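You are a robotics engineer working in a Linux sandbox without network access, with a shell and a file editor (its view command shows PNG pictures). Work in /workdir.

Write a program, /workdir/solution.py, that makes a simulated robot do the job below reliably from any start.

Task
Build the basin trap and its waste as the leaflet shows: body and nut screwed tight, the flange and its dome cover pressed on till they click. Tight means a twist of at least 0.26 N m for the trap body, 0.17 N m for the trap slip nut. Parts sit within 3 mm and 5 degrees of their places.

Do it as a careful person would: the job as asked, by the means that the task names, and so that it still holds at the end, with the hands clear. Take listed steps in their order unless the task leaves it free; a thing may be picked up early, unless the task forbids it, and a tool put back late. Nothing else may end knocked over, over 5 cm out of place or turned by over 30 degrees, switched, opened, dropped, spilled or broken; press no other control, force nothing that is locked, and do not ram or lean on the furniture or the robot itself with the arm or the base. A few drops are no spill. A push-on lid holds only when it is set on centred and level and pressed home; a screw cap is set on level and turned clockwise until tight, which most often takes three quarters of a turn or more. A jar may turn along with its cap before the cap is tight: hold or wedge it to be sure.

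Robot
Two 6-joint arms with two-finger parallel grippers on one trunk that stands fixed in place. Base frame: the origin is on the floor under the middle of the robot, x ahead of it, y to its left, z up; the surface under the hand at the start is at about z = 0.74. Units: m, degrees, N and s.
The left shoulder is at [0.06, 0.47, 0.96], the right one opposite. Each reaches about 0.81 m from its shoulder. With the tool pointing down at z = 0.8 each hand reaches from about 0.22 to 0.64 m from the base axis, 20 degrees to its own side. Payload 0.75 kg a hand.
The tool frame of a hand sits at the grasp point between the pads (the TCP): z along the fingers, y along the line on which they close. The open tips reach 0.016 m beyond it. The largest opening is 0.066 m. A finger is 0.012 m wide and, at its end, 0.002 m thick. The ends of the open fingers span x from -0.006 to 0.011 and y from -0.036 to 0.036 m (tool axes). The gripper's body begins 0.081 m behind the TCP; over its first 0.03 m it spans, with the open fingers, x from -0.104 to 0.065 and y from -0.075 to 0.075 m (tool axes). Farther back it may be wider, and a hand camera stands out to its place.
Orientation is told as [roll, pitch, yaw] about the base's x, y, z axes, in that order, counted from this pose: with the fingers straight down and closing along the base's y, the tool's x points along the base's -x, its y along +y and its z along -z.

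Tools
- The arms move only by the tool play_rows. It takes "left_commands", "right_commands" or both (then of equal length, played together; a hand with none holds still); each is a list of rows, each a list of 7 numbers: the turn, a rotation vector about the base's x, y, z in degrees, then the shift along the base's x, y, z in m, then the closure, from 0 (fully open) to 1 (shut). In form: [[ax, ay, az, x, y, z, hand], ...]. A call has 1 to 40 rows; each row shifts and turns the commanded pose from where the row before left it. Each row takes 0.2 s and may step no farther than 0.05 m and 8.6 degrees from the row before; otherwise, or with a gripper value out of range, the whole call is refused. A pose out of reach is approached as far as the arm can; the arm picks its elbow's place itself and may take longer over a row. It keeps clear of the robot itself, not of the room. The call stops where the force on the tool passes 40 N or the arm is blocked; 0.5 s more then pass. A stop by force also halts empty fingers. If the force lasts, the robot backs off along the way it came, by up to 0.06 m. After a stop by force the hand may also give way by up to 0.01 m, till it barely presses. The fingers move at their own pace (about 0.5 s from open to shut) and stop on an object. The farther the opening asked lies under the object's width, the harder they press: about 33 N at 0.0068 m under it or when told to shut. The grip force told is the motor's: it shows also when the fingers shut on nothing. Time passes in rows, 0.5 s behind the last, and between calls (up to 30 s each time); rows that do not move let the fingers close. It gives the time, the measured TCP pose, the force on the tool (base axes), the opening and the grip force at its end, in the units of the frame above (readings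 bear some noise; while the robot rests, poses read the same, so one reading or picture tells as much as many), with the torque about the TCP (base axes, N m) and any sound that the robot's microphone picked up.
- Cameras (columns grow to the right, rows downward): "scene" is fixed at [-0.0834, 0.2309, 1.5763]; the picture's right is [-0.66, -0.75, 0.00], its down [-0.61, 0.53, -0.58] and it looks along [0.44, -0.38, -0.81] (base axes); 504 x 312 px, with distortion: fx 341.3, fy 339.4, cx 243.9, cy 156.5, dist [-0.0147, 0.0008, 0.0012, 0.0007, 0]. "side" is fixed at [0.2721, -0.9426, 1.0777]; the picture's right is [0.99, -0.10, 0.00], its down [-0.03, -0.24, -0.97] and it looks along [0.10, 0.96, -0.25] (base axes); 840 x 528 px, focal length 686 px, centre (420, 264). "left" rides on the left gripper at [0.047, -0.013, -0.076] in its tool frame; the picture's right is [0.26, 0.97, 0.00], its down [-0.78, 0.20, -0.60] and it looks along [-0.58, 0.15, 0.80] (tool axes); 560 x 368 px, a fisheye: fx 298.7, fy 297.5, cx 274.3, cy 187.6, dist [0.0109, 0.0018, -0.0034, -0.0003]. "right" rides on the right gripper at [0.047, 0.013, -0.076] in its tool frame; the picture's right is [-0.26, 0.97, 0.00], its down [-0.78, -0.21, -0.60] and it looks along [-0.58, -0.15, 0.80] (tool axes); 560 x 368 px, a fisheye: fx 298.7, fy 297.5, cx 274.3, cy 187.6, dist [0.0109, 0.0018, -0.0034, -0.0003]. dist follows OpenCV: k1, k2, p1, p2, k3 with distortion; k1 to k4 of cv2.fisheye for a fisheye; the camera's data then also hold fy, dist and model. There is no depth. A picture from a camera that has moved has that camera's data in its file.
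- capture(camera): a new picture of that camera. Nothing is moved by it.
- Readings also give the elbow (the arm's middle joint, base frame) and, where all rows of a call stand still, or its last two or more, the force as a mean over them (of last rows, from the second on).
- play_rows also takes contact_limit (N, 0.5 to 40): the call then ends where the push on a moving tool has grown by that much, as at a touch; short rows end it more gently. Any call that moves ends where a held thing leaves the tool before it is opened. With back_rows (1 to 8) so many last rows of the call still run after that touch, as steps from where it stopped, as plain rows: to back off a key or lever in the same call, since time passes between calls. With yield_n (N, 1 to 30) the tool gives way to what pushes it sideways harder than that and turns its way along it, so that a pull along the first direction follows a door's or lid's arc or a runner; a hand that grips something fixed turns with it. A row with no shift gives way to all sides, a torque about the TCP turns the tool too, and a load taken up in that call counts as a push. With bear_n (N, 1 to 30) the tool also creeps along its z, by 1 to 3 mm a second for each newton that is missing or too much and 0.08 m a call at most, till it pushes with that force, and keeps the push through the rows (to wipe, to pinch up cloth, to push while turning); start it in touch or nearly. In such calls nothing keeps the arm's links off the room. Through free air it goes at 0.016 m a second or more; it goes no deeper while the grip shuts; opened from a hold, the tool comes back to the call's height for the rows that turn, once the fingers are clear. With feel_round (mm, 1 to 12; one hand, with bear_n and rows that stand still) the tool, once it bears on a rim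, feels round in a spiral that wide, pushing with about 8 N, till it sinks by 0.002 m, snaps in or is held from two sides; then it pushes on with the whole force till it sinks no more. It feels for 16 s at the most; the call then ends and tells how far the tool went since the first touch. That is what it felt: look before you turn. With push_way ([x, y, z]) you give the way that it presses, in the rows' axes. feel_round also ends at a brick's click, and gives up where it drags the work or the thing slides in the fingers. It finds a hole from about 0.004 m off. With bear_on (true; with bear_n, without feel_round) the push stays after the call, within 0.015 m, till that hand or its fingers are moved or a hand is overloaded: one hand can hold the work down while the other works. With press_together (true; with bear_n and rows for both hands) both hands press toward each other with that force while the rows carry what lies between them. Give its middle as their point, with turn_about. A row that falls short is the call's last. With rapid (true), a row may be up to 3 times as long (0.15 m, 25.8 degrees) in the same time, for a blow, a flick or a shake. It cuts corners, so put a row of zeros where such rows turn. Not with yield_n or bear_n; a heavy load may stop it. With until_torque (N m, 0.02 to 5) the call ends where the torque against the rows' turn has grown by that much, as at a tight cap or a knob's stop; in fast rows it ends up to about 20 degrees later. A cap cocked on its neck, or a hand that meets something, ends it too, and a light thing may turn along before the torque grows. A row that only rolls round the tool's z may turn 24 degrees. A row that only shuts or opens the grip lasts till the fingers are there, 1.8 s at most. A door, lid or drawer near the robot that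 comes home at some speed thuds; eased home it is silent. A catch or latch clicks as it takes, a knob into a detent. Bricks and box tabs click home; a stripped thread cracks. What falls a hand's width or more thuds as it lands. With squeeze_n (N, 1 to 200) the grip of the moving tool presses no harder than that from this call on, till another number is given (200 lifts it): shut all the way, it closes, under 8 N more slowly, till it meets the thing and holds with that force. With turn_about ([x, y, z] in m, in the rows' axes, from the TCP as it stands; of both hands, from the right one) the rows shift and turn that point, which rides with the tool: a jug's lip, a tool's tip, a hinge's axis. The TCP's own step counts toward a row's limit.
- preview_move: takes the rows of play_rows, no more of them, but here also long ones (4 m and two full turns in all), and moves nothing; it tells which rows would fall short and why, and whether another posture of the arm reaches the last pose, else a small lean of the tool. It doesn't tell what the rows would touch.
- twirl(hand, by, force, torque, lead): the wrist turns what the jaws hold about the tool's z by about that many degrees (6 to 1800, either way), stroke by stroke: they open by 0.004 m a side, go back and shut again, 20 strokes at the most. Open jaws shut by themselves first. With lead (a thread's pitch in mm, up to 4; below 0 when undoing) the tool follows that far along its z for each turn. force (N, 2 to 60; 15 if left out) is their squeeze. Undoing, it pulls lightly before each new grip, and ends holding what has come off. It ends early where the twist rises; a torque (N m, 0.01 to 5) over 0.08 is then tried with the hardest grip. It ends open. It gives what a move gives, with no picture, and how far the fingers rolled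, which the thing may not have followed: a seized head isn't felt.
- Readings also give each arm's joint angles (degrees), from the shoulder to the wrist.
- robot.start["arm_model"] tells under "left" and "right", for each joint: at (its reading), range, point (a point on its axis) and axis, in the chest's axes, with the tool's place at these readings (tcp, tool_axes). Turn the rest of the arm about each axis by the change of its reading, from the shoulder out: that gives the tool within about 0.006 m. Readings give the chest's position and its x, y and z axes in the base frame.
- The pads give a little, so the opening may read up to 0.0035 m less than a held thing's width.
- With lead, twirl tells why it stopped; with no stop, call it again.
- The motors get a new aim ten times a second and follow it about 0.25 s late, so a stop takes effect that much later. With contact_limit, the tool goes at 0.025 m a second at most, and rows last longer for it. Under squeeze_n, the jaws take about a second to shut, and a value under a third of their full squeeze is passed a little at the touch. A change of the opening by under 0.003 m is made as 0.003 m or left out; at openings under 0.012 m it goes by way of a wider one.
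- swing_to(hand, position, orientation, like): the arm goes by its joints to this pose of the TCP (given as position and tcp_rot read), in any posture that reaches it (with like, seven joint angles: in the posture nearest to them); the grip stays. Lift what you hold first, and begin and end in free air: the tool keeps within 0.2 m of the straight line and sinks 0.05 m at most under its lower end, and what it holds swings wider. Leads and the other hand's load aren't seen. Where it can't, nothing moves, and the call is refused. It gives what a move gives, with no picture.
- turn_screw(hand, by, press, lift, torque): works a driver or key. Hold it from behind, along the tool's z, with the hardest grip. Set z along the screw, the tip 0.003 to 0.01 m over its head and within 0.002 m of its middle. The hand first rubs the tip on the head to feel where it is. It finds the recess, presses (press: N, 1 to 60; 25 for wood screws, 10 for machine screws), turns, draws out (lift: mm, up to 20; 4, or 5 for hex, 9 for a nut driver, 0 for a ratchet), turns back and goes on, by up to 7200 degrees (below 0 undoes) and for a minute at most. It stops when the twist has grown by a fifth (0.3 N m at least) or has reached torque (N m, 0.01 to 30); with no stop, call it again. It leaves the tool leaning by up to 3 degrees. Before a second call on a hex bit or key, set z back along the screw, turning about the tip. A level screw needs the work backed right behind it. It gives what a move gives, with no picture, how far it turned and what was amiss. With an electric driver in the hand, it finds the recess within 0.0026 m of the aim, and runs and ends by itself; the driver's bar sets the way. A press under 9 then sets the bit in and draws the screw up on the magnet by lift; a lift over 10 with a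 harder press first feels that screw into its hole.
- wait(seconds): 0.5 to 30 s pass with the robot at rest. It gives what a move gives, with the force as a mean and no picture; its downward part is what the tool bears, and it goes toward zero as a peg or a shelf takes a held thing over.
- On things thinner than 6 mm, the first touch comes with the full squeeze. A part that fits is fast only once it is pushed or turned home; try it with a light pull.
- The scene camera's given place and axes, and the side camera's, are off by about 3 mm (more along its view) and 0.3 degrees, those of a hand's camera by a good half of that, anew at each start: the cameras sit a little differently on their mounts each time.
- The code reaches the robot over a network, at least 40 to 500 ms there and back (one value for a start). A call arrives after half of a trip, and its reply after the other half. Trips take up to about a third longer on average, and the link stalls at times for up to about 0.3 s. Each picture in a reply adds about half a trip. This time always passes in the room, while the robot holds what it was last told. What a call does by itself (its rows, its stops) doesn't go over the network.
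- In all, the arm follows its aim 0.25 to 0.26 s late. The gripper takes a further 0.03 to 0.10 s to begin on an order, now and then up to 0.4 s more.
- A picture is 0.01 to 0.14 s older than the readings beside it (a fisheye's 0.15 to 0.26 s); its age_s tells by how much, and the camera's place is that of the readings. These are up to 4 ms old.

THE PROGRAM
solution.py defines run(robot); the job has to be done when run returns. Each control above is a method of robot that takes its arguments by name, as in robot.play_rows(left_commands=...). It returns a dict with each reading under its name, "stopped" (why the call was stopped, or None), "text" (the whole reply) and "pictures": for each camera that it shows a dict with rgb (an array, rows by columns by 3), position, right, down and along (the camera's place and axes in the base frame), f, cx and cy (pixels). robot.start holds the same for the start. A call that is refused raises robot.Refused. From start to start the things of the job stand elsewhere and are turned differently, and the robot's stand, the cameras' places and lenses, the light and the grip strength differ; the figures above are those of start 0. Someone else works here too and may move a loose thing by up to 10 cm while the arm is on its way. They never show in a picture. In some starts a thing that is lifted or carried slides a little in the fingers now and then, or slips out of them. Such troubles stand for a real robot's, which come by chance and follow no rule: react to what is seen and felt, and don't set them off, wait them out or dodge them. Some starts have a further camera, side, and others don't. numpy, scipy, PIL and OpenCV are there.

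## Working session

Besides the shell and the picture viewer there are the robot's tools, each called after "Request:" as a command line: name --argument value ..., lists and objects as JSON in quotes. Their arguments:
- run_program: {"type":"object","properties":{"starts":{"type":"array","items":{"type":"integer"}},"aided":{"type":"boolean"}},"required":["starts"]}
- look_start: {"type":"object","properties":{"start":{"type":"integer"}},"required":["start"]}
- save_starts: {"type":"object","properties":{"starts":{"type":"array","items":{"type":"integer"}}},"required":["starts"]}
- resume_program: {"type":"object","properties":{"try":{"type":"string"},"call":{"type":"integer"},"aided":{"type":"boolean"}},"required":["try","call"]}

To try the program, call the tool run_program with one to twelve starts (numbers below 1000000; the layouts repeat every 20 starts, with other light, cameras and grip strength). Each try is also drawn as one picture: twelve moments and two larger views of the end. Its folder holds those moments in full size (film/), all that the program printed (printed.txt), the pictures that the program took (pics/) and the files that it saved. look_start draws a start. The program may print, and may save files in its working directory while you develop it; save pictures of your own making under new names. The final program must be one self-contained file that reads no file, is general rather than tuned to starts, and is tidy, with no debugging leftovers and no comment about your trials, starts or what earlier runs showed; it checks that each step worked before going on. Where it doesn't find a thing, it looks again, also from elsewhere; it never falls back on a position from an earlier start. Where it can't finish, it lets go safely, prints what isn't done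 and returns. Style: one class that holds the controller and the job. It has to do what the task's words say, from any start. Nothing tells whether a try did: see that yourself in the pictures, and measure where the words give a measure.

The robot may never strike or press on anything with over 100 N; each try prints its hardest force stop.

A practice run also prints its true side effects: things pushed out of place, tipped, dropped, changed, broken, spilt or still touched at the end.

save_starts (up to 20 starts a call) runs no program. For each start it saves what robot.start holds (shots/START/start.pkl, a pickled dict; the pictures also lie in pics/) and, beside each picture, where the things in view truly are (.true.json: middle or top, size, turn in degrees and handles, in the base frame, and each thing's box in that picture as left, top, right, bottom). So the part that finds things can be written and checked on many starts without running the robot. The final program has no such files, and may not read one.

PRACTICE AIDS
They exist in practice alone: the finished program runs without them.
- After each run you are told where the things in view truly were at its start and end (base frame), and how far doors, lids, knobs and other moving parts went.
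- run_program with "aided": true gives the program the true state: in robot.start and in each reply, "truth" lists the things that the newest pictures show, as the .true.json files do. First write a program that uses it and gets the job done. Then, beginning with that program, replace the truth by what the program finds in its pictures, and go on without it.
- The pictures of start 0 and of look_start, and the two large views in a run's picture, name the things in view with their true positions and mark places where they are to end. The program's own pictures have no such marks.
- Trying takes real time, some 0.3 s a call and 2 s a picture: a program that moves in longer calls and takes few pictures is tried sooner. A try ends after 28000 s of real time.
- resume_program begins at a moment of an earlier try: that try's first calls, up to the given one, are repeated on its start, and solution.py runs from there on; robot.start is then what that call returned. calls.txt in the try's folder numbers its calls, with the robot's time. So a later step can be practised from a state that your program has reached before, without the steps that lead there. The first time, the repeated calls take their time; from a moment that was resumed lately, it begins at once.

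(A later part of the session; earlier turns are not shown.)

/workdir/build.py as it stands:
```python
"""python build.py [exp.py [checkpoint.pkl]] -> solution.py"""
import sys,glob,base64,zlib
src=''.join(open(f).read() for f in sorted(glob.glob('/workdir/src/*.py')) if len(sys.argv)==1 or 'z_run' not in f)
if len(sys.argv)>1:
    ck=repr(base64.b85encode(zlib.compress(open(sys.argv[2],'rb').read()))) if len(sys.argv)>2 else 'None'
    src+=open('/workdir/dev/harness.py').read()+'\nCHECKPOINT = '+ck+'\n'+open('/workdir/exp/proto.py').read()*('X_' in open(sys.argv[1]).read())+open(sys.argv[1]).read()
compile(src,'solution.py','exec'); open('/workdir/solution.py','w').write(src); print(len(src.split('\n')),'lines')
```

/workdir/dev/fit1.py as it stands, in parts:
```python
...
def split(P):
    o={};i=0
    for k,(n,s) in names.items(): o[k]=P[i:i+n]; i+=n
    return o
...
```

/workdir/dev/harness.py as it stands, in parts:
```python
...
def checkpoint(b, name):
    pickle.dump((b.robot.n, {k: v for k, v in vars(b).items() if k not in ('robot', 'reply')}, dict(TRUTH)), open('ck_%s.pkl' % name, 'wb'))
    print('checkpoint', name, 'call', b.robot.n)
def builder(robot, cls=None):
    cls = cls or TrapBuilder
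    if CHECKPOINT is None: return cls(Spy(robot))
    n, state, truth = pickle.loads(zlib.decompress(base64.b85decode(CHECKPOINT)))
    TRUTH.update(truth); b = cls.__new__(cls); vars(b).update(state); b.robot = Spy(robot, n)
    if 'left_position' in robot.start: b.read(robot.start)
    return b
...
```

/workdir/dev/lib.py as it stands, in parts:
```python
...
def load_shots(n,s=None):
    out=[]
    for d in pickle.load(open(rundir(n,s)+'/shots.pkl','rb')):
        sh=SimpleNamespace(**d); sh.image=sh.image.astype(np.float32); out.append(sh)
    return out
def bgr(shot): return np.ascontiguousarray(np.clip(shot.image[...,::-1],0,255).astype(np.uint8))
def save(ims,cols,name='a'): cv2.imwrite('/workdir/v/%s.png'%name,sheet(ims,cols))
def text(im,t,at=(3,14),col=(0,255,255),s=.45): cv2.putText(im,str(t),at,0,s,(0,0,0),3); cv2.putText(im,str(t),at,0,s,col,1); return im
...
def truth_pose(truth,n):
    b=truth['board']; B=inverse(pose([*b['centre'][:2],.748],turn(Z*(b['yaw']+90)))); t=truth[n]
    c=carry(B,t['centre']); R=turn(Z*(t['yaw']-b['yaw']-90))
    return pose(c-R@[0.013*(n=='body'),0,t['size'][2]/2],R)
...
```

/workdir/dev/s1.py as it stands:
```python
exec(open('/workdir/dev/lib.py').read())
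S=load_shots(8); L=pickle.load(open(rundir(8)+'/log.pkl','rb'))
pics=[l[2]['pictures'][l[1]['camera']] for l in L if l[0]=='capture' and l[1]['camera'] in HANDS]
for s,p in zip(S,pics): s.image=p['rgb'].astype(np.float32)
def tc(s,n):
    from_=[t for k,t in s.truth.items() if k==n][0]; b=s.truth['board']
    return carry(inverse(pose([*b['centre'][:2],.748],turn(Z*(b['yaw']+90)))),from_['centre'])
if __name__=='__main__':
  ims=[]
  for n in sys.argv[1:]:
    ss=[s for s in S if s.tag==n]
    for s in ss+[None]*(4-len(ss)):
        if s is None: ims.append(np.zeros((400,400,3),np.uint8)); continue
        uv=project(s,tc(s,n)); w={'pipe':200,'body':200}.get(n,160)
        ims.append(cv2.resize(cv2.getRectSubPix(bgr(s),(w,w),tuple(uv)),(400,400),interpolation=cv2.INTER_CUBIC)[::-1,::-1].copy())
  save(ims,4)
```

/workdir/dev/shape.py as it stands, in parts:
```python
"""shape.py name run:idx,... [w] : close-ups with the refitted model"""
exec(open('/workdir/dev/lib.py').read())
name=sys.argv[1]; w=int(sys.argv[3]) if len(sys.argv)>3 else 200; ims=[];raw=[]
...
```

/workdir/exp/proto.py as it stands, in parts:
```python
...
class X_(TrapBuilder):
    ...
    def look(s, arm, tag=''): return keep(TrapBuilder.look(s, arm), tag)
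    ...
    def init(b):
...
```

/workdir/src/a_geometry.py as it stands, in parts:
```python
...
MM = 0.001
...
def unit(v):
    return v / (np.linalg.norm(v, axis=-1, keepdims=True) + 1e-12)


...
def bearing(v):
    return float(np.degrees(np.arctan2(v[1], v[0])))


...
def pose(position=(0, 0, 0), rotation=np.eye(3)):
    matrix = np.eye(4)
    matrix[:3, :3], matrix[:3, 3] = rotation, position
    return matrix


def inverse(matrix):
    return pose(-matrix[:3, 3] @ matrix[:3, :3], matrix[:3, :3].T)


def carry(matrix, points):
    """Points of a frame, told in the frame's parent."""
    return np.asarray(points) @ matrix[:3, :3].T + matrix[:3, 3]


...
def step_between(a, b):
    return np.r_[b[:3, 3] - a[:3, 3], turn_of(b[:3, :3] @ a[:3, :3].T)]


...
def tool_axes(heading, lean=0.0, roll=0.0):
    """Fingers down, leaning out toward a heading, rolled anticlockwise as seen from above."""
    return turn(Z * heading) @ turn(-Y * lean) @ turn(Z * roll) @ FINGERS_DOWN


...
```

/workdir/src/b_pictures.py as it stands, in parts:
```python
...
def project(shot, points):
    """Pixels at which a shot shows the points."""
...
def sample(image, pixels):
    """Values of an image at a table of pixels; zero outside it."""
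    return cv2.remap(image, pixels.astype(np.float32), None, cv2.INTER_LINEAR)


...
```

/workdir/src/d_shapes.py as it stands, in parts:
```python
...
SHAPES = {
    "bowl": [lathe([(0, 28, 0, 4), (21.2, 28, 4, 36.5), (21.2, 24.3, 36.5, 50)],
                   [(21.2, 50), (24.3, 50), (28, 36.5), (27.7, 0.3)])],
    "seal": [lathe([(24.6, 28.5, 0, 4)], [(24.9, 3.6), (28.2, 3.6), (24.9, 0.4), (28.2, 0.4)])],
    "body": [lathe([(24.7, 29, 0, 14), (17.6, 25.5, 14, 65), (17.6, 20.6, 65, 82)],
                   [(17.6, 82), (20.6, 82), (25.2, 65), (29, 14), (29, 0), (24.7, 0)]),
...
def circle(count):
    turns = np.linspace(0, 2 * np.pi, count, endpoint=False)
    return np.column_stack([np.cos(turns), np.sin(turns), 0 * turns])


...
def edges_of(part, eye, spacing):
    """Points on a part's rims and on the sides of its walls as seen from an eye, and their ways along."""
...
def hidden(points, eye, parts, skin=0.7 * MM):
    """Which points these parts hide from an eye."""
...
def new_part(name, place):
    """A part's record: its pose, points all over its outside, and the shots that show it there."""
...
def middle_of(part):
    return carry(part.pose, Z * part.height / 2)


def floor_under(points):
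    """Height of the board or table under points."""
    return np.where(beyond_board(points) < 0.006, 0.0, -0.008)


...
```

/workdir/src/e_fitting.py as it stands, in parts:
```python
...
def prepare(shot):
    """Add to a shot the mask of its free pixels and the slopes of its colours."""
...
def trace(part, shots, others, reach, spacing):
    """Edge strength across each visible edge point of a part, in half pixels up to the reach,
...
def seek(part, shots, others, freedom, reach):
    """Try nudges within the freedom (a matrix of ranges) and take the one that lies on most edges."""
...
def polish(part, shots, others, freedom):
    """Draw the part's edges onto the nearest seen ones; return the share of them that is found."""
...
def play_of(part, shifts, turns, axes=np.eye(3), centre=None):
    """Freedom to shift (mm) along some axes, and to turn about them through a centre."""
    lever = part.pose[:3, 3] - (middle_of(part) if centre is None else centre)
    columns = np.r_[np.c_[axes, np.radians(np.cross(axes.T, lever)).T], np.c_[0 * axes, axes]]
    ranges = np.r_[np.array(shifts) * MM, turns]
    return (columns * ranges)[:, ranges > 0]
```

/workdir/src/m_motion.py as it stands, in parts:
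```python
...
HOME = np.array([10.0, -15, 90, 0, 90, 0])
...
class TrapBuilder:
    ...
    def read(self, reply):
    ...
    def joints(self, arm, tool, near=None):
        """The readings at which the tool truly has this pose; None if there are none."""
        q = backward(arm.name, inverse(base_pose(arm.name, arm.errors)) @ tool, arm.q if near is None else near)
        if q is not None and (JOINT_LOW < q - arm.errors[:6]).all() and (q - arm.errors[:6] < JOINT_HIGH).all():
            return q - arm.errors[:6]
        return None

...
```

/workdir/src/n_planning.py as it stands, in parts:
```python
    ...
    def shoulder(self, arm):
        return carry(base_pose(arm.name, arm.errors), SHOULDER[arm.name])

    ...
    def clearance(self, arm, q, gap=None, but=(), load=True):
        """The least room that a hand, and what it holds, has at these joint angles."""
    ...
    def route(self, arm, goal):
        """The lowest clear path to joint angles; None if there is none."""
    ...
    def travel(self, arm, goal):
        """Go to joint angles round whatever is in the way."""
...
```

View /workdir/v/a.png

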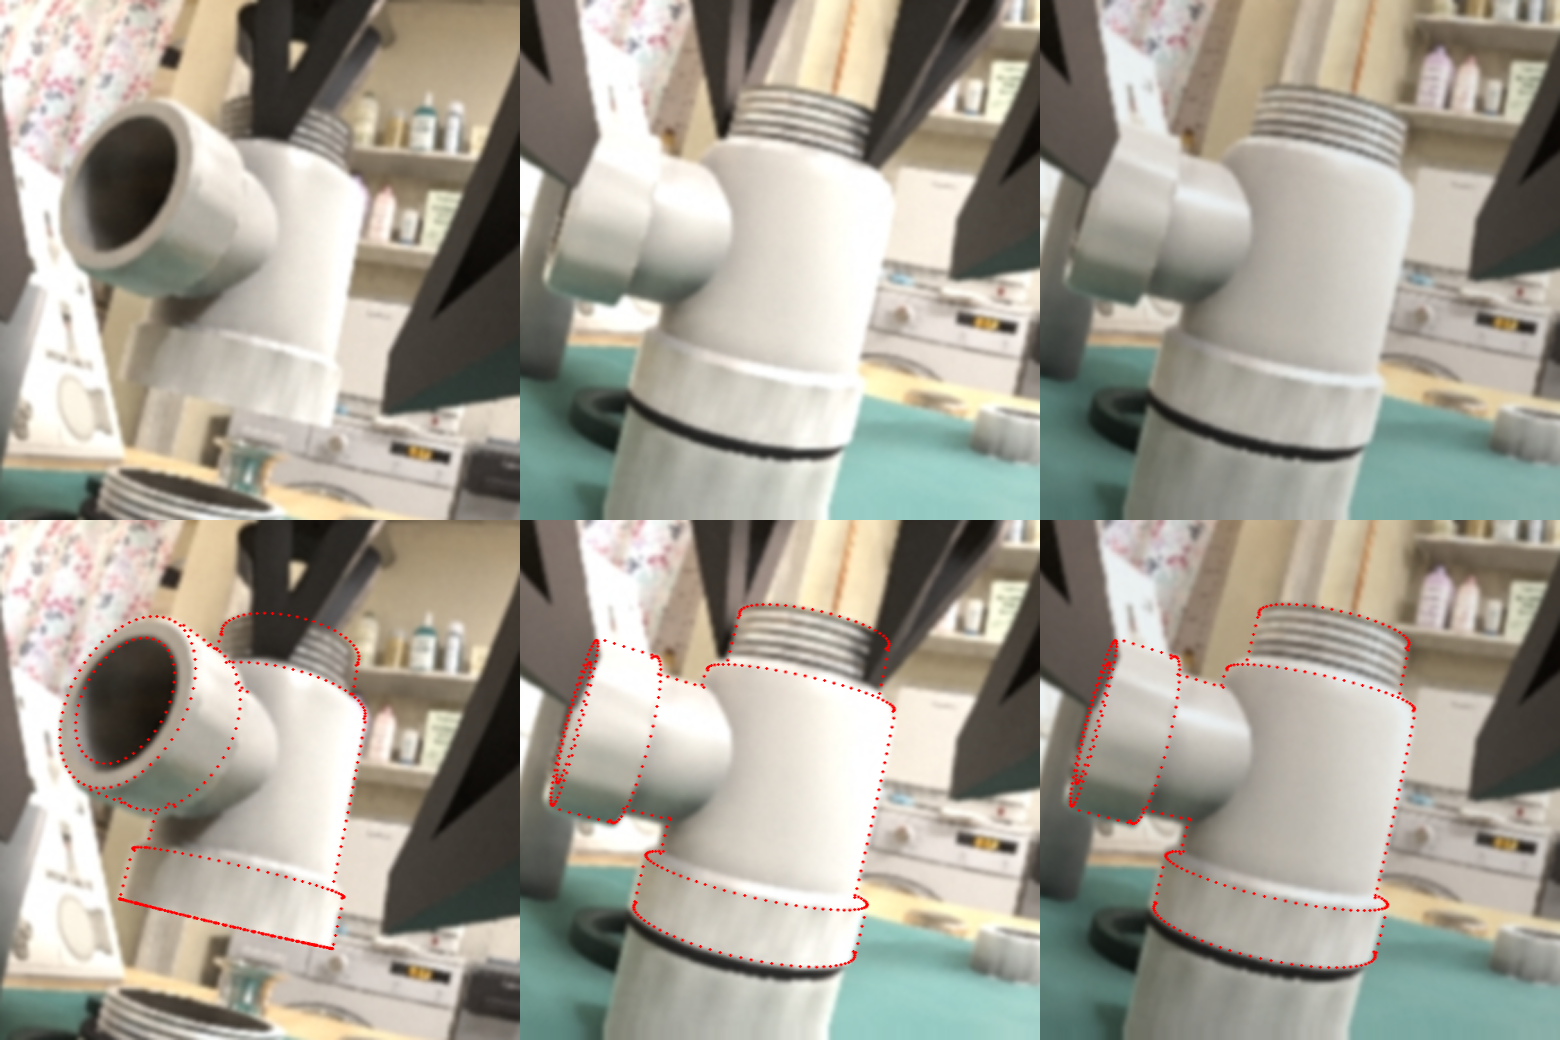

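```bash
cd /workdir && cat dev/meas.py; cat > exp/e8.py <<'EOF'
def experiment(robot):
    b=builder(robot,X_); b.init()
    for n in ('bowl','body','nut','flange','dome','pipe','basket','washer','ring','seal'):
        p=b.parts[n]; c=middle_of(p)
        for arm in b.arms:
            own=bearing(c-b.shoulder(arm)); k=0
            for swing,lean,d in ((0,0,.05),(-50,35,.06),(50,35,.06),(0,62,.05),(45,65,.05),(-45,65,.05)):
                for dd in (0,.02,.04):
                    axes=tool_axes(own+swing,lean); q=b.joints(arm,pose(c-axes[:,2]*(d+dd+p.height/2*np.cos(np.radians(lean)))-axes[:,0]*.01,axes),HOME)
                    if q is not None and b.clearance(arm,q)>.008 and b.route(arm,q):
                        b.travel(arm,q); b.look(arm,n); k+=1; break
            b.travel(arm,HOME); print(n,arm.name,k,end='; ')
    checkpoint(b,'end')
EOF
python build.py exp/e8.py
```

```text
__name__='x'
exec(open('/workdir/dev/s1.py').read())
from scipy.optimize import minimize
for s in S:
    g=cv2.GaussianBlur(s.image,(0,0),0.6); s.gx=cv2.Sobel(g,5,1,0)/8; s.gy=cv2.Sobel(g,5,0,1)/8
A=np.radians(np.arange(0,360,4.)); U=np.c_[np.cos(A),np.sin(A),0*A]; V=np.c_[-np.sin(A),np.cos(A),0*A]
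def resp(ss,c,r,z):
    r=np.atleast_1d(r)[:,None,None]; z=np.atleast_1d(z)[:,None,None]; tot=0
    for s in ss:
        P=np.r_[c,0]+U*r+Z*z; uv=project(s,P); t=unit(project(s,P+V*1e-4)-uv)
        gx,gy=sample(s.gx,uv),sample(s.gy,uv)
        n=np.linalg.norm(gx*t[...,1:]-gy*t[...,:1],axis=-1); a=np.linalg.norm(gx*t[...,:1]+gy*t[...,1:],axis=-1)
        tot=tot+np.sqrt(np.maximum(n-a,0)+1).mean(1)
    return tot/len(ss)
ims=[]
for n,r0,z0 in (('bowl',20.5,50),('nut',16.5,24),('body',17.5,82),('flange',29,45),('dome',26,1),('pipe',16,105),('seal',28.5,10),('ring',20.5,10),('washer',20.5,14),('basket',13,11)):
    ss=[s for s in S if s.tag==n]; c=tc(ss[-1],n)[:2]+([0,0.013] if n=='body' else 0)
    rng=np.random.default_rng(0); x=np.r_[c*1e3,r0,z0]; f=lambda x:-resp(ss,x[:2]/1e3,x[2]/1e3,x[3]/1e3)[0]
    x=min([x+rng.normal(size=4)*[.7,.7,1,1.2] for _ in range(500)],key=f); x=minimize(f,x,method='Nelder-Mead',options=dict(initial_simplex=np.vstack([x,x+np.eye(4)*.3]))).x
    print(n,x,'truth',c*1e3)
    zs=np.arange(-10,z0+(30 if n=='basket' else 10),.25); rs=np.arange(2,33,.25)
    H=np.array([resp(ss,x[:2]/1e3,rs/1e3,rs*0+z/1e3) for z in zs]).astype(np.float32)
    pk=np.argwhere((H==cv2.dilate(H,np.ones((9,5)))))
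    pk=sorted(pk,key=lambda p:-H[tuple(p)])[:8]; out=[]
    for i,j in pk:
        y=minimize(lambda y:f(np.r_[x[:2],y]),[rs[j],zs[i]],method='Nelder-Mead',options=dict(initial_simplex=np.array([rs[j],zs[i]])+np.array([[0,0],[.2,0],[0,.2]]))).x
        out.append('(%.1f,%.1f):%.1f'%(*y,H[i,j]))
    print('   ',' '.join(out))
1031 lines
```

Request:
run_program --starts '[40,47]' --aided true

```text
start 40: the program ran to its end; ended at 337 s after 267 calls; force stops 0; side effects: none; picture: runs/030_start40/film.png
truly, at the start (base frame, m): trap bowl middle [0.298, -0.126, 0.773], turned -74.0 degrees; large trap seal middle [0.319, 0.054, 0.757], turned -91.0 degrees; trap inlet pipe middle [0.5, -0.082, 0.8], turned 155.0 degrees; trap cone washer middle [0.386, 0.153, 0.758], turned -91.0 degrees; trap slip ring middle [0.306, 0.155, 0.756], turned -91.0 degrees; hair catcher basket middle [0.533, 0.115, 0.767], turned -171.0 degrees; trap body middle [0.484, -0.222, 0.789], turned -91.0 degrees; trap slip nut middle [0.294, -0.03, 0.76], turned -161.0 degrees; basin waste flange middle [0.452, -0.327, 0.771], turned -118.0 degrees; waste dome cover middle [0.359, -0.381, 0.747], turned -157.0 degrees; teal work board middle [0.392, -0.072, 0.753], turned -91.0 degrees; basin trap leaflet middle [0.686, -0.196, 0.873], turned -87.0 degrees
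truly, at the end (base frame, m): trap bowl middle [0.298, -0.126, 0.773], turned -74.0 degrees; large trap seal middle [0.319, 0.054, 0.757], turned -91.0 degrees; trap inlet pipe middle [0.5, -0.082, 0.8], turned 155.0 degrees; trap cone washer middle [0.386, 0.153, 0.758], turned -91.0 degrees; trap slip ring middle [0.306, 0.155, 0.756], turned -91.0 degrees; hair catcher basket middle [0.533, 0.115, 0.767], turned -171.0 degrees; trap body middle [0.484, -0.222, 0.789], turned -91.0 degrees; trap slip nut middle [0.294, -0.03, 0.76], turned -161.0 degrees; basin waste flange middle [0.452, -0.327, 0.771], turned -118.0 degrees; waste dome cover middle [0.359, -0.381, 0.747], turned -157.0 degrees
0.9253731343283582
0.7892030848329049
  fit bowl  0.23 0.81 at [-92.88 -56.64   0.  ] lean [0. 0.] moved [ 0.16 -1.01  0.  ]
  fit seal  0.13 0.69 at [-75.46 124.8    7.  ] lean [0. 0.] moved [-0.27  0.1   0.  ]
  fit body  0.24 0.75 at [  95.19 -135.26    0.  ] lean [0. 0.] moved [0.59 0.11 0.  ]
  fit pipe  0.3 0.78 at [108.76  -8.52  -0.5 ] lean [0. 0.] moved [ 0.6 -0.4  0. ]
  fit washer  0.15 0.75 at [ -9.87 225.12   6.5 ] lean [0. 0.] moved [0.06 0.26 0.  ]
  fit ring  0.18 0.85 at [-90.2  225.32   6.5 ] lean [0. 0.] moved [-0.25 -0.14  0.  ]
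  fit nut  0.29 0.92 at [-99.14  39.99   0.  ] lean [0. 0.] moved [-0.42 -0.29  0.  ]
  fit flange  0.22 0.72 at [  65.12 -253.9     0.  ] lean [0. 0.] moved [0.68 0.02 0.  ]
  fit basket  0.17 0.74 at [137.85 190.37   0.  ] lean [0. 0.] moved [0.13 0.94 0.  ]
  fit dome  0.14 0.74 at [ -26.93 -310.95   -8.5 ] lean [0. 0.] moved [ 0.67 -1.42  0.  ]
bowl left 5; bowl right 6; body left 1; body right 6; nut left 6; nut right 4; flange left 0; flange right 6; dome left 0; dome right 3; pipe left 3; pipe right 5; basket left 5; basket right 1; washer left 6; washer right 2; ring left 6; ring right 4; seal left 6; seal right 4; checkpoint end call 267
cpu 24.6 calls 381 pictures 92

start 47: the program ran to its end; ended at 359 s after 170 calls; force stops 0; side effects: none; picture: runs/030_start47/film.png
truly, at the start (base frame, m): trap bowl middle [0.29, 0.069, 0.773], turned 32.0 degrees; large trap seal middle [0.319, 0.184, 0.757], turned -90.0 degrees; trap inlet pipe middle [0.506, 0.128, 0.8], turned -112.0 degrees; trap cone washer middle [0.384, 0.285, 0.758], turned -90.0 degrees; trap slip ring middle [0.304, 0.285, 0.756], turned -90.0 degrees; hair catcher basket middle [0.54, 0.249, 0.767], turned 57.0 degrees; trap body middle [0.489, -0.088, 0.789], turned -90.0 degrees; trap slip nut middle [0.347, -0.02, 0.76], turned -12.0 degrees; basin waste flange middle [0.286, -0.255, 0.763], turned 76.0 degrees; waste dome cover middle [0.345, -0.127, 0.755], turned 76.0 degrees; teal work board middle [0.394, 0.06, 0.753], turned -90.0 degrees; basin trap leaflet middle [0.688, -0.001, 0.873], turned -85.0 degrees
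truly, at the end (base frame, m): trap bowl middle [0.29, 0.069, 0.773], turned 32.0 degrees; large trap seal middle [0.319, 0.184, 0.757], turned -90.0 degrees; trap inlet pipe middle [0.506, 0.128, 0.8], turned -112.0 degrees; trap cone washer middle [0.384, 0.285, 0.758], turned -90.0 degrees; trap slip ring middle [0.304, 0.285, 0.756], turned -90.0 degrees; hair catcher basket middle [0.54, 0.249, 0.767], turned 57.0 degrees; trap body middle [0.489, -0.088, 0.789], turned -90.0 degrees; trap slip nut middle [0.347, -0.02, 0.76], turned -12.0 degrees; basin waste flange middle [0.286, -0.256, 0.763], turned 77.0 degrees; waste dome cover middle [0.345, -0.127, 0.755], turned 76.0 degrees; teal work board middle [0.394, 0.06, 0.753], turned -90.0 degrees; basin trap leaflet middle [0.688, -0.001, 0.873], turned -85.0 degrees
0.9457917261055635
0.9163879598662207
  fit bowl  0.22 0.82 at [-104.07    9.83    0.  ] lean [0. 0.] moved [-0.07  0.83  0.  ]
  fit seal  0.14 0.73 at [-75.19 125.3    7.  ] lean [0. 0.] moved [-0.19  1.3   0.  ]
  fit body  0.24 0.76 at [  95.59 -135.37    0.  ] lean [0. 0.] moved [ 0.59 -0.37  0.  ]
  fit pipe  0.3 0.78 at [112.45  68.76  -0.5 ] lean [0. 0.] moved [0.45 0.76 0.  ]
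  fit washer  0.15 0.79 at [ -9.98 225.19   6.5 ] lean [0. 0.] moved [0.02 0.19 0.  ]
  fit ring  0.18 0.83 at [-90.17 225.51   6.5 ] lean [0. 0.] moved [-0.17  0.51  0.  ]
  fit nut  0.28 0.95 at [-47.02 -80.29   0.  ] lean [0. 0.] moved [-0.02 -0.29  0.  ]
  fit flange  0.25 0.78 at [-108.66 -316.23   -8.  ] lean [0. 0.] moved [-0.66 -1.23  0.  ]
  fit basket  0.2 0.76 at [146.54 189.31   0.  ] lean [0. 0.] moved [0.54 0.31 0.  ]
  fit dome  0.19 0.81 at [ -48.54 -187.4    -0.5 ] lean [0. 0.] moved [ 0.46 -0.4   0.  ]
bowl left 6; bowl right 2; body left 2; body right 5; nut left 5; nut right 6; flange left 1; flange right 4; dome left 5; dome right 5; pipe left 6; Traceback (most recent call last):
  File "solution.py", line 881, in run
    try: experiment(robot)
         ~~~~~~~~~~^^^^^^^
  File "solution.py", line 1029, in experiment
    b.travel(arm,HOME); print(n,arm.name,k,end='; ')
    ~~~~~~~~^^^^^^^^^^
  File "solution.py", line 803, in travel
    raise Setback("found no clear way for the %s hand" % arm.name)
<run_path>.Setback: found no clear way for the right hand

cpu 20.1 calls 245 pictures 62
```

```bash
cd /workdir && cat > dev/prof.py <<'EOF'
"""prof.py names : meridian maps of rims (left) and silhouettes (right)"""
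exec(open('/workdir/dev/lib.py').read())
A=circle(72); V=np.cross(Z,A)
def edge(s,Pt,W):
    uv=project(s,Pt); t=unit(project(s,Pt+W*1e-4)-uv); gx,gy=(sample(g,uv) for g in s.slopes)
    n=np.linalg.norm(gx*t[...,1:]-gy*t[...,:1],axis=-1); a=np.linalg.norm(gx*t[...,:1]+gy*t[...,1:],axis=-1)
    e=np.maximum(n-a,0); return e/(e+15), sample(s.free,uv)>0
runs=[load_shots(30,40),load_shots(30,47)]; ims=[]
for spec in sys.argv[1].split(','):
    n=spec.rstrip('1'); k=int(spec.endswith('1')); piece=SHAPES[n][k]; H=piece.tubes[:,3].max()*1e3; Rm=piece.tubes[:,1].max()*1e3; lo=piece.tubes[:,2].min()*1e3
    d=.2 if H<30 else .33; rs=np.arange(max(0,piece.tubes[:,0].min()*1e3-4),Rm+4,d); zs=np.arange(lo-4,H+4,d); rim=np.zeros((2,len(zs),len(rs))); sil=rim.copy()
    for S in runs:
        ss=[s for s in S if s.tag==n]
        if not ss: continue
        for s in ss: prepare(s)
        p=new_part(n,truth_pose(ss[0].truth,n)); z0=dict(seal=.007,ring=.007,washer=.007).get(n,float(floor_under(p.pose[:3,3]))); p.pose[2,3]=z0
        F=play_of(p,[2,2,0],[0,0,3*(n=='body')]); seek(p,ss,[],F,8); c=polish(p,ss,[],F); T=p.pose; dz=[]
        polish(p,ss,[],play_of(p,[2,2,2],[0,0,0])); print(n,len(ss),round(c,2),'free z',step_between(T,p.pose)[:3]*1e3)
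        for s in ss:
            p.pose=T; ax=s.camera[:3,:3]; polish(p,[s],[],play_of(p,[1,0,0],[0,0,0],np.c_[unit(np.cross(Z,T[:3,3]-s.camera[:3,3])),Y,Z])); dz.append(np.linalg.norm(p.pose[:3,3]-T[:3,3])*1e3)
            fr=p.pose@piece.frame; eye=s.camera[:3,3]; e=carry(inverse(fr),eye); tw=unit(e*[1,1,0])
            for i,z in enumerate(zs):
                Pt=carry(fr,A*rs[:,None,None]*MM+Z*z*MM); w,ok=edge(s,Pt,V@fr[:3,:3].T)
                ok&=~hidden(Pt.reshape(-1,3),eye,[p],2*MM).reshape(ok.shape); rim[0,i]+=(w*ok).sum(1); rim[1,i]+=ok.sum(1)
            if abs(unit(e-Z*H*MM/2)[2])<.75:
                sh=np.minimum(rs*MM/np.linalg.norm(e[:2]),1)[:,None]
                for side in (-1,1):
                    Pt=carry(fr,((sh*tw+side*np.sqrt(1-sh**2)*np.cross(Z,tw))*rs[:,None]*MM)[None]+Z*zs[:,None,None]*MM); w,ok=edge(s,Pt,fr[:3,2]); sil[0]+=w*ok; sil[1]+=ok
        print('   shifts',np.array(dz))
    sc=(14 if H<30 else 7.5)*d; pair=[]
    for m,reg in ((rim,60),(sil,2)):
        m=(m[0]/(m[1]+reg)).astype(np.float32); im=cv2.applyColorMap(cv2.resize((255*m/m.max()).astype(np.uint8)[::-1],None,fx=sc,fy=sc,interpolation=cv2.INTER_CUBIC),cv2.COLORMAP_TURBO)
        px=lambda r,z:(int(((r-rs[0])/d+.5)*sc),int(((zs[-1]-z)/d+.5)*sc))
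        for b_,r,f,t in piece.tubes*1e3: cv2.rectangle(im,px(b_,f),px(r,t),(255,255,255),1)
        for r,z in piece.rims*1e3: cv2.circle(im,px(r,z),3,(0,0,0),1)
        pair.append(im)
        if reg==60:
            pk=sorted(np.argwhere(m==cv2.dilate(m,np.ones((9,7)))),key=lambda p:-m[tuple(p)])[:12]; print('   rims',' '.join('(%.1f,%.1f):%.2f'%(rs[j],zs[i],m[i,j]) for i,j in pk))
        else: st=max(1,int((1 if H<30 else 4)/d)); print('   sil',' '.join('%.0f:%.1f'%(zs[i],rs[m[i].argmax()]) for i in range(0,len(zs),st) if lo<=zs[i]<=H))
    ims.append(text(np.hstack(pair),spec))
h=max(i.shape[0] for i in ims); cv2.imwrite('/workdir/v/a.png',np.hstack([np.pad(i,((0,h-i.shape[0]),(0,6),(0,0))) for i in ims]))
EOF
time python dev/prof.py body,body1,bowl,flange
```

```text
body 7 0.0 free z [0. 0. 0.]
   shifts [0. 0. 0. 0. 0. 0. 0.]
body 7 0.6 free z [-0.01 -0.05 -0.04]
   shifts [0.   0.   0.06 0.06 0.13 0.04 0.03]
   rims (17.6,81.8):0.51 (20.2,81.8):0.47 (19.9,68.3):0.42 (29.1,15.1):0.34 (20.2,72.9):0.33 (22.8,68.3):0.29 (24.5,65.0):0.27 (25.5,16.8):0.25 (14.3,59.0):0.24 (28.8,75.5):0.23 (32.1,73.9):0.22 (17.6,63.7):0.21
   sil 4:29.4 8:29.1 12:29.1 16:29.1 20:29.1 24:25.8 28:26.1 32:26.1 36:25.8 40:25.8 44:25.8 47:25.8 51:25.8 55:25.8 59:26.1 63:25.8 67:24.8 71:20.2 75:20.5 79:20.5
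body 7 0.0 free z [0. 0. 0.]
   shifts [0. 0. 0. 0. 0. 0. 0.]
body 7 0.6 free z [-0.01 -0.05 -0.04]
   shifts [0.   0.   0.06 0.06 0.13 0.04 0.03]
   rims (19.2,56.2):0.39 (15.3,55.9):0.36 (20.9,39.1):0.31 (16.6,40.7):0.27 (12.6,41.1):0.24 (14.6,40.1):0.23 (14.6,52.0):0.22 (10.0,42.1):0.19 (15.0,34.8):0.19 (11.7,37.1):0.17 (13.6,46.0):0.17 (10.3,50.0):0.16
   sil 22:22.9 26:17.9 30:18.2 34:17.9 38:21.6 42:21.6 46:21.9 50:21.9 54:21.6
bowl 11 0.74 free z [-0.01 -0.02 -0.01]
   shifts [0.06 0.1  0.06 0.12 0.33 0.16 0.08 0.04 0.13 0.19 0.  ]
bowl 8 0.74 free z [-0.03  0.17  0.32]
   shifts [0.01 0.05 0.48 0.03 0.14 0.29 0.14 0.31]
   rims (21.1,50.1):0.65 (24.8,49.8):0.58 (28.4,2.3):0.47 (28.1,36.6):0.41 (25.4,0.3):0.40 (24.4,37.6):0.34 (24.8,43.9):0.33 (1.0,32.0):0.33 (24.8,40.9):0.30 (27.7,41.2):0.30 (19.1,-3.7):0.30 (0.0,29.3):0.29
   sil 4:28.4 8:28.4 12:28.1 16:28.1 20:28.4 24:28.4 28:28.1 32:28.4 36:28.1 40:27.7 44:24.4 47:24.8
flange 6 0.8 free z [ 0.06 -0.06  0.07]
   shifts [0.   0.   0.01 0.01 0.01 0.01]
flange 5 0.67 free z [-0.05 -0.05  0.09]
   shifts [0.   0.03 0.06 0.04 0.04]
   rims (16.0,45.8):0.65 (13.7,43.2):0.64 (27.9,45.8):0.53 (22.6,40.6):0.53 (18.3,36.6):0.39 (20.6,38.2):0.38 (17.3,16.8):0.37 (19.0,18.8):0.36 (10.1,13.5):0.32 (12.0,29.7):0.30 (15.3,28.7):0.29 (9.7,23.4):0.29
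   sil 4:21.0 8:24.3 12:15.7 16:19.0 20:18.3 24:17.3 28:23.9 32:25.6 36:28.5 40:26.9 44:15.3
real	0m52.988s
user	0m52.907s
sys	0m0.280s
```

View /workdir/v/a.png

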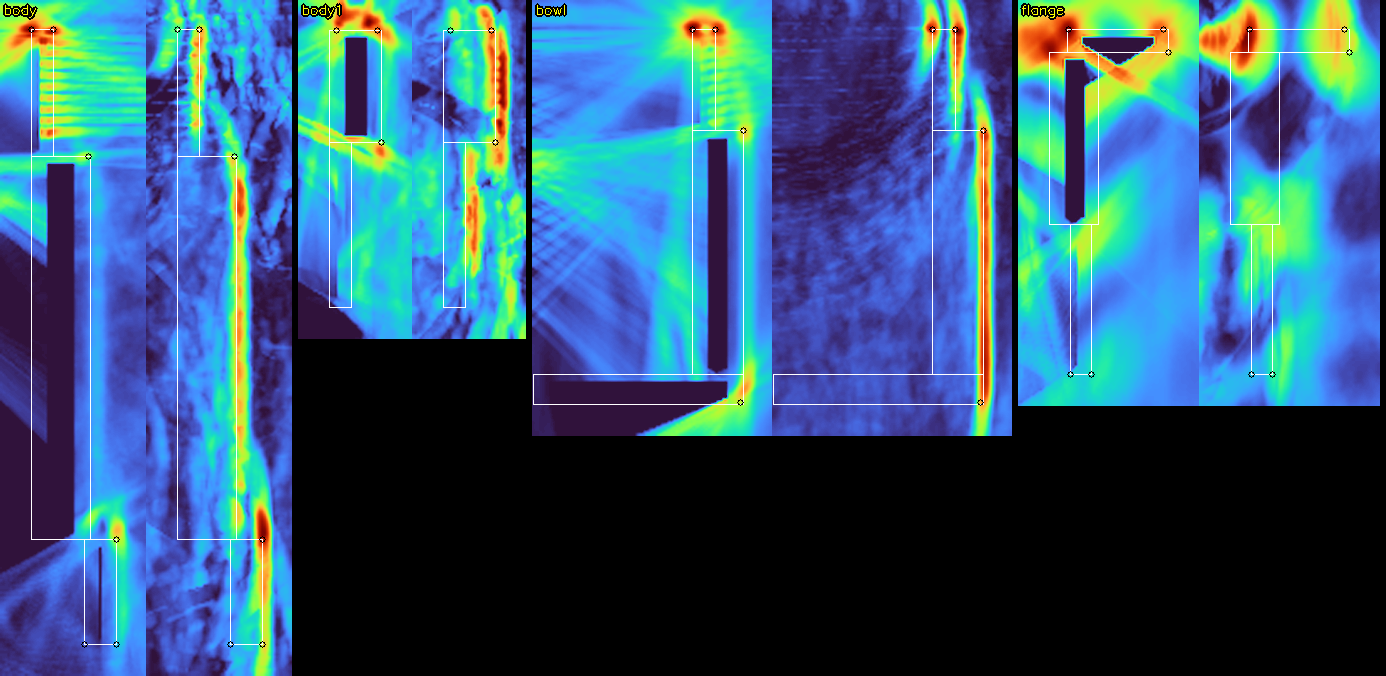

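```bash
cd /workdir && python - <<'EOF'
exec(open('/workdir/dev/lib.py').read())
S=load_shots(30,40); ss=[s for s in S if s.tag=='body']
for s in ss: prepare(s)
p=new_part('body',truth_pose(ss[0].truth,'body')); print(p.pose)
print(trace(p,ss,[],8,7)[0].shape, np.isnan(trace(p,ss,[],8,7)[1]).sum())
F=play_of(p,[2,2,0],[0,0,3]); print(seek(p,ss,[],F,8)); print(p.pose); print(polish(p,ss,[],F),p.pose)
EOF
python dev/prof.py nut,dome,basket,washer,ring,seal,pipe
```

```text
[[ 0.    1.    0.    0.09]
 [-1.    0.    0.   -0.14]
 [ 0.    0.    1.    0.  ]
 [ 0.    0.    0.    1.  ]]
(0, 33) 0
-1.0
[[ 0.    1.    0.    0.09]
 [-1.    0.    0.   -0.14]
 [ 0.    0.    1.    0.  ]
 [ 0.    0.    0.    1.  ]]
0.0 [[ 0.    1.    0.    0.09]
 [-1.    0.    0.   -0.14]
 [ 0.    0.    1.    0.  ]
 [ 0.    0.    0.    1.  ]]
nut 10 0.96 free z [ 0.06 -0.05  0.09]
   shifts [0.   0.   0.   0.   0.   0.   0.   0.   0.02 0.  ]
nut 11 0.89 free z [-0.03 -0.03  0.08]
   shifts [0.   0.   0.   0.   0.   0.06 0.06 0.15 0.21 0.2  0.21]
   rims (16.4,24.0):0.72 (24.2,24.0):0.64 (16.0,21.0):0.46 (19.2,18.0):0.35 (21.8,18.6):0.34 (25.6,0.0):0.34 (19.6,27.8):0.33 (21.0,17.4):0.33 (20.4,1.6):0.21 (21.8,0.0):0.21 (25.8,11.8):0.21 (25.8,8.4):0.20
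   sil 0:25.6 1:25.6 2:25.6 3:25.6 4:25.6 5:25.4 6:25.6 7:25.4 8:25.6 9:25.4 10:25.6 11:25.4 12:25.6 13:25.6 14:25.6 15:25.6 16:25.6 17:25.6 18:25.6 19:25.6 20:25.6 21:25.6 22:25.4 23:24.4
dome 3 0.72 free z [ 0.01 -0.1   0.06]
   shifts [0.01 0.01 0.02]
dome 10 0.0 free z [0. 0. 0.]
   shifts [0. 0. 0. 0. 0. 0. 0. 0. 0. 0.]
   rims (25.0,-2.2):0.36 (26.6,8.0):0.28 (10.2,11.0):0.28 (12.0,11.4):0.27 (17.6,15.2):0.27 (24.0,12.8):0.24 (0.0,14.4):0.23 (17.0,7.8):0.21 (3.0,17.8):0.20 (1.0,18.8):0.18 (6.2,18.8):0.16 (0.0,-4.0):0.00
   sil 0:25.2 1:24.2 2:24.2 3:24.0 4:24.2 5:24.6 6:25.2 7:25.2 8:24.6 9:25.6 10:25.0 11:25.6 12:25.2 13:25.4 14:25.6
basket 6 0.54 free z [0.03 0.04 0.08]
   shifts [0.   0.   0.   0.   0.   0.01]
   rims (9.2,-0.0):0.20 (13.9,3.3):0.19 (0.3,-3.3):0.18 (4.3,7.2):0.17 (0.3,36.3):0.16 (14.2,9.9):0.15 (6.6,39.9):0.14 (4.3,19.1):0.09 (7.6,21.1):0.08 (12.2,27.0):0.08 (9.9,28.0):0.08 (0.0,-1.0):0.00
   sil 4:12.5 8:11.2 12:3.6 16:13.9 20:12.2 24:11.6 28:9.2 32:10.9 36:13.2
washer 8 0.66 free z [0.04 0.02 0.09]
   shifts [0.   0.   0.   0.   0.   0.   0.01 0.01]
   rims (23.5,4.0):0.34 (17.7,9.0):0.33 (18.3,5.8):0.31 (21.9,2.0):0.30 (19.7,0.2):0.25 (18.5,-2.2):0.23
   sil 0:21.9 1:21.9 2:21.7 3:21.5 4:21.1 5:20.9 6:20.7
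ring 10 0.61 free z [ 0.13 -0.13  0.07]
   shifts [0.   0.   0.   0.   0.   0.   0.01 0.01 0.01 0.01]
   rims (13.1,4.8):0.29 (23.1,2.6):0.28 (18.3,1.8):0.24
   sil 0:13.9 1:13.9 2:14.5
seal 10 0.78 free z [0.13 0.29 0.42]
   shifts [0.   0.   0.   0.   0.   0.   0.02 0.04 0.04 0.  ]
   rims (30.4,1.8):0.50 (25.8,7.0):0.41 (26.4,2.6):0.40 (20.6,1.0):0.30
   sil 0:29.8 1:29.6 2:29.4 3:29.2
pipe 8 0.8 free z [ 0.06 -0.06  0.07]
   shifts [0.   0.   0.   0.02 0.03 0.01 0.   0.03]
pipe 8 0.0 free z [0. 0. 0.]
   shifts [0. 0. 0. 0. 0. 0. 0. 0.]
   rims (11.6,104.6):0.60 (9.9,94.3):0.41 (14.2,19.1):0.29 (13.5,-0.4):0.27 (15.5,52.8):0.14 (15.5,47.2):0.13 (15.2,74.2):0.12 (16.8,79.2):0.12 (18.2,67.9):0.10 (9.9,0.6):0.00 (9.9,1.0):0.00 (10.2,1.0):0.00
   sil 4:15.8 8:16.5 12:16.8 16:16.2 20:15.5 24:10.2 28:9.9 32:9.9 36:9.9 40:9.9 44:9.9 47:15.8 51:15.8 55:15.8 59:15.5 63:12.2 67:12.9 71:15.5 75:15.8 79:12.2 83:13.2 87:15.2 91:15.2 95:13.5 99:13.5 103:12.5
```

View /workdir/v/a.png

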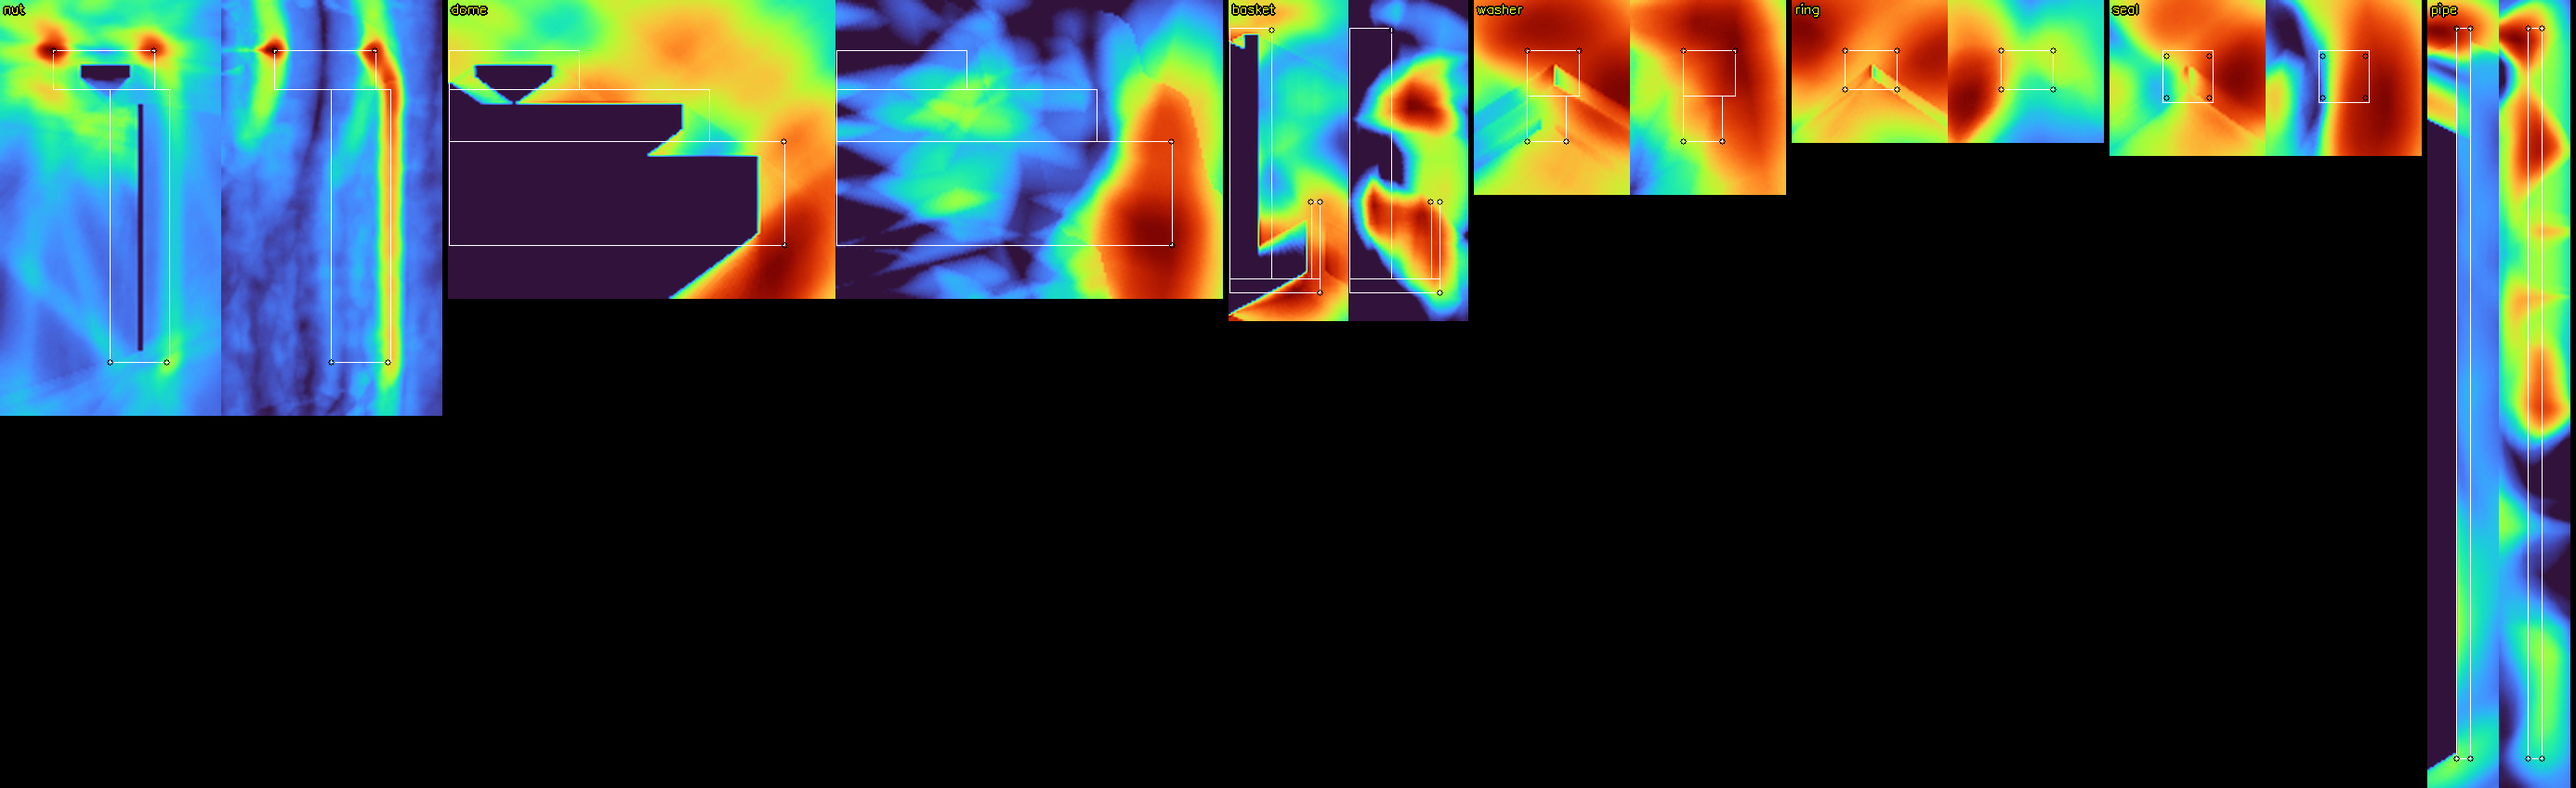

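```bash
cd /workdir && python - <<'EOF'
exec(open('/workdir/dev/lib.py').read())
S=load_shots(30,40); ims=[]
for i in (22,23,24,25,26,30,41,47,52,58,66,80):
    s=S[i]; im=bgr(s); p=new_part(s.tag,truth_pose(s.truth,s.tag)); pts,_=edges_of(p,s.camera[:3,3],.002)
    for u in project(s,pts): cv2.circle(im,(int(u[0]),int(u[1])),1,(0,0,255),-1)
    ims.append(text(cv2.resize(im[::-1,::-1],None,fx=.7,fy=.7),'%d %s %s cam %s n%d'%(i,s.hand[0],s.tag,(s.camera[:3,3]*1e3).round(),s.outline.shape[1])))
save(ims,4)
EOF
```

```text
(no output)
```

View /workdir/v/a.png

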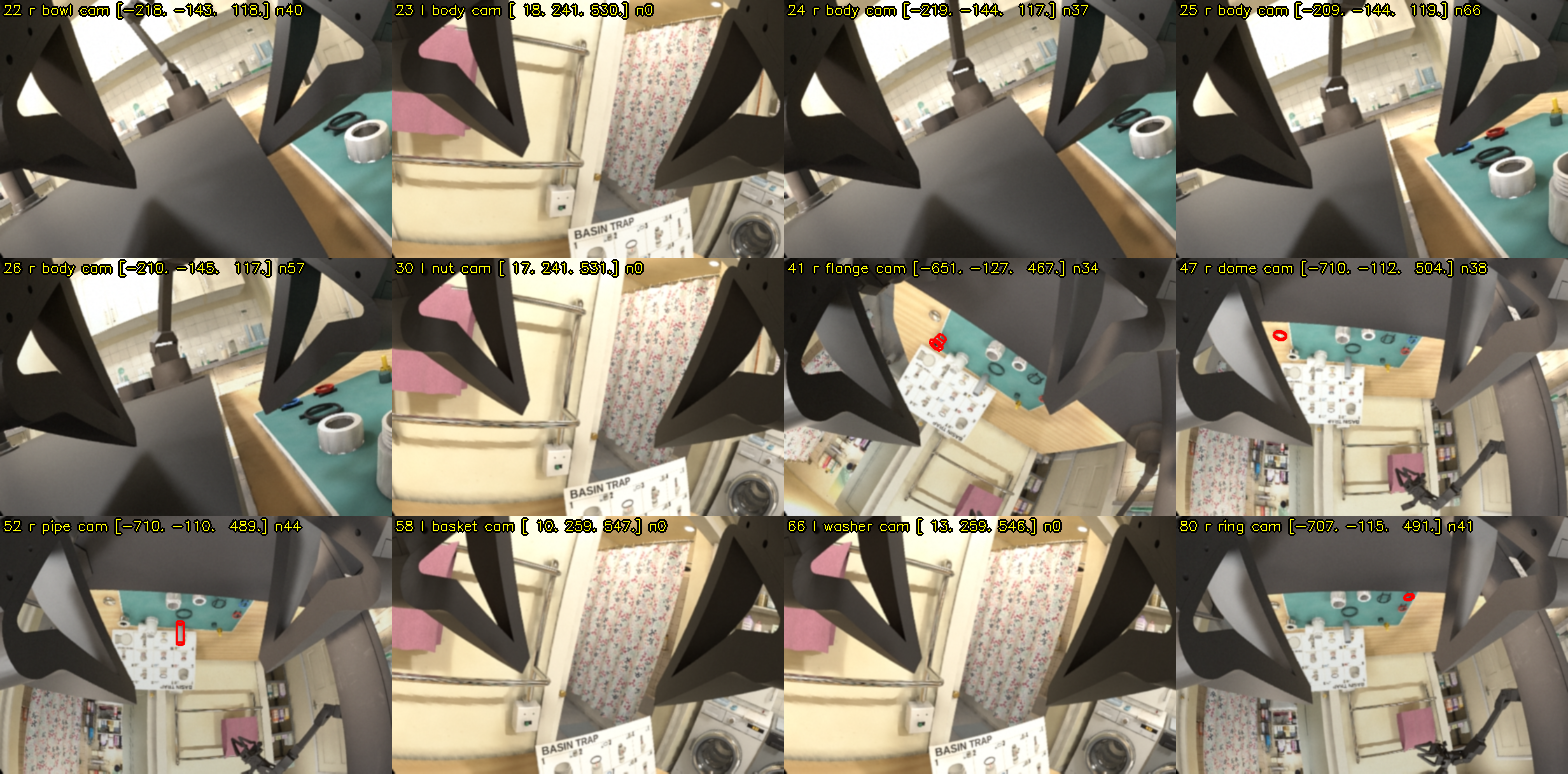

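```bash
cd /workdir && cat > dev/div.py <<'EOF'
import pickle,sys,glob,numpy as np
np.set_printoptions(precision=1,suppress=True,linewidth=200)
L=pickle.load(open(glob.glob('/workdir/runs/%03d_start%s'%(int(sys.argv[1]),sys.argv[2]))[0]+'/log.pkl','rb')); k=0; seen=set()
for i,(name,kw,r,n) in enumerate(L):
    if name=='stiff' and abs(r['aim']-r['q']).max()>3 and r['h'] not in seen:
        seen.add(r['h']); print(n,r['h'],'aim',r['aim'],'q',r['q'])
        prev=[x for x in L[:i] if x[0]=='stiff' and x[2]['h']==r['h']][-1][2]; print('  from',prev['aim'],prev['q'])
        c=L[i-1]; print('  rows',len(c[1][r['h']+'_commands']),[l for l in c[2]['text'].split('\n') if not l.startswith(('left','right','chest'))])
EOF
python dev/div.py 30 40; python dev/div.py 30 47
```

```text
36 left aim [ 85.5  53.8  74.8 -84.3  57.8 126. ] q [ 85.5  48.6  77.1 -80.7  58.3 120.4]
  from [ 66.7  39.8 102.3   2.3 -22.6   2.1] [ 66.8  40.7 103.1   3.2 -22.5   1.4]
  rows 32 ['time: 91.9']
53 right aim [ 88.5  31.9 130.5 -92.8  60.8 161.2] q [  51.8   12.4  139.3   88.    43.9 -123.1]
  from [  22.5   31.7  131.1   94.1   60.4 -160.8] [  22.5   32.1  131.5   94.    60.3 -160.8]
  rows 15 ['time: 151.2']
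36 left aim [ 60.8  25.7 144.1  -2.4 -52.7  -1.1] q [ 60.8  21.2 145.2  -2.3 -48.   -1.3]
  from [ 78.5  20.3 112.1 -52.1  43.2 103.5] [ 78.4  21.2 112.6 -52.   43.  103.7]
  rows 27 ['time: 94.8']
101 right aim [ 10.  -15.1  89.2  -0.4  90.1   0.4] q [ 10.5 -13.7  85.9  -0.8  92.8   0.7]
  from [ 79.7  42.8 105.  -91.7  58.1 141.6] [ 79.7  41.1 105.5 -90.   58.  138.8]
  rows 36 ['time: 273.4']
```

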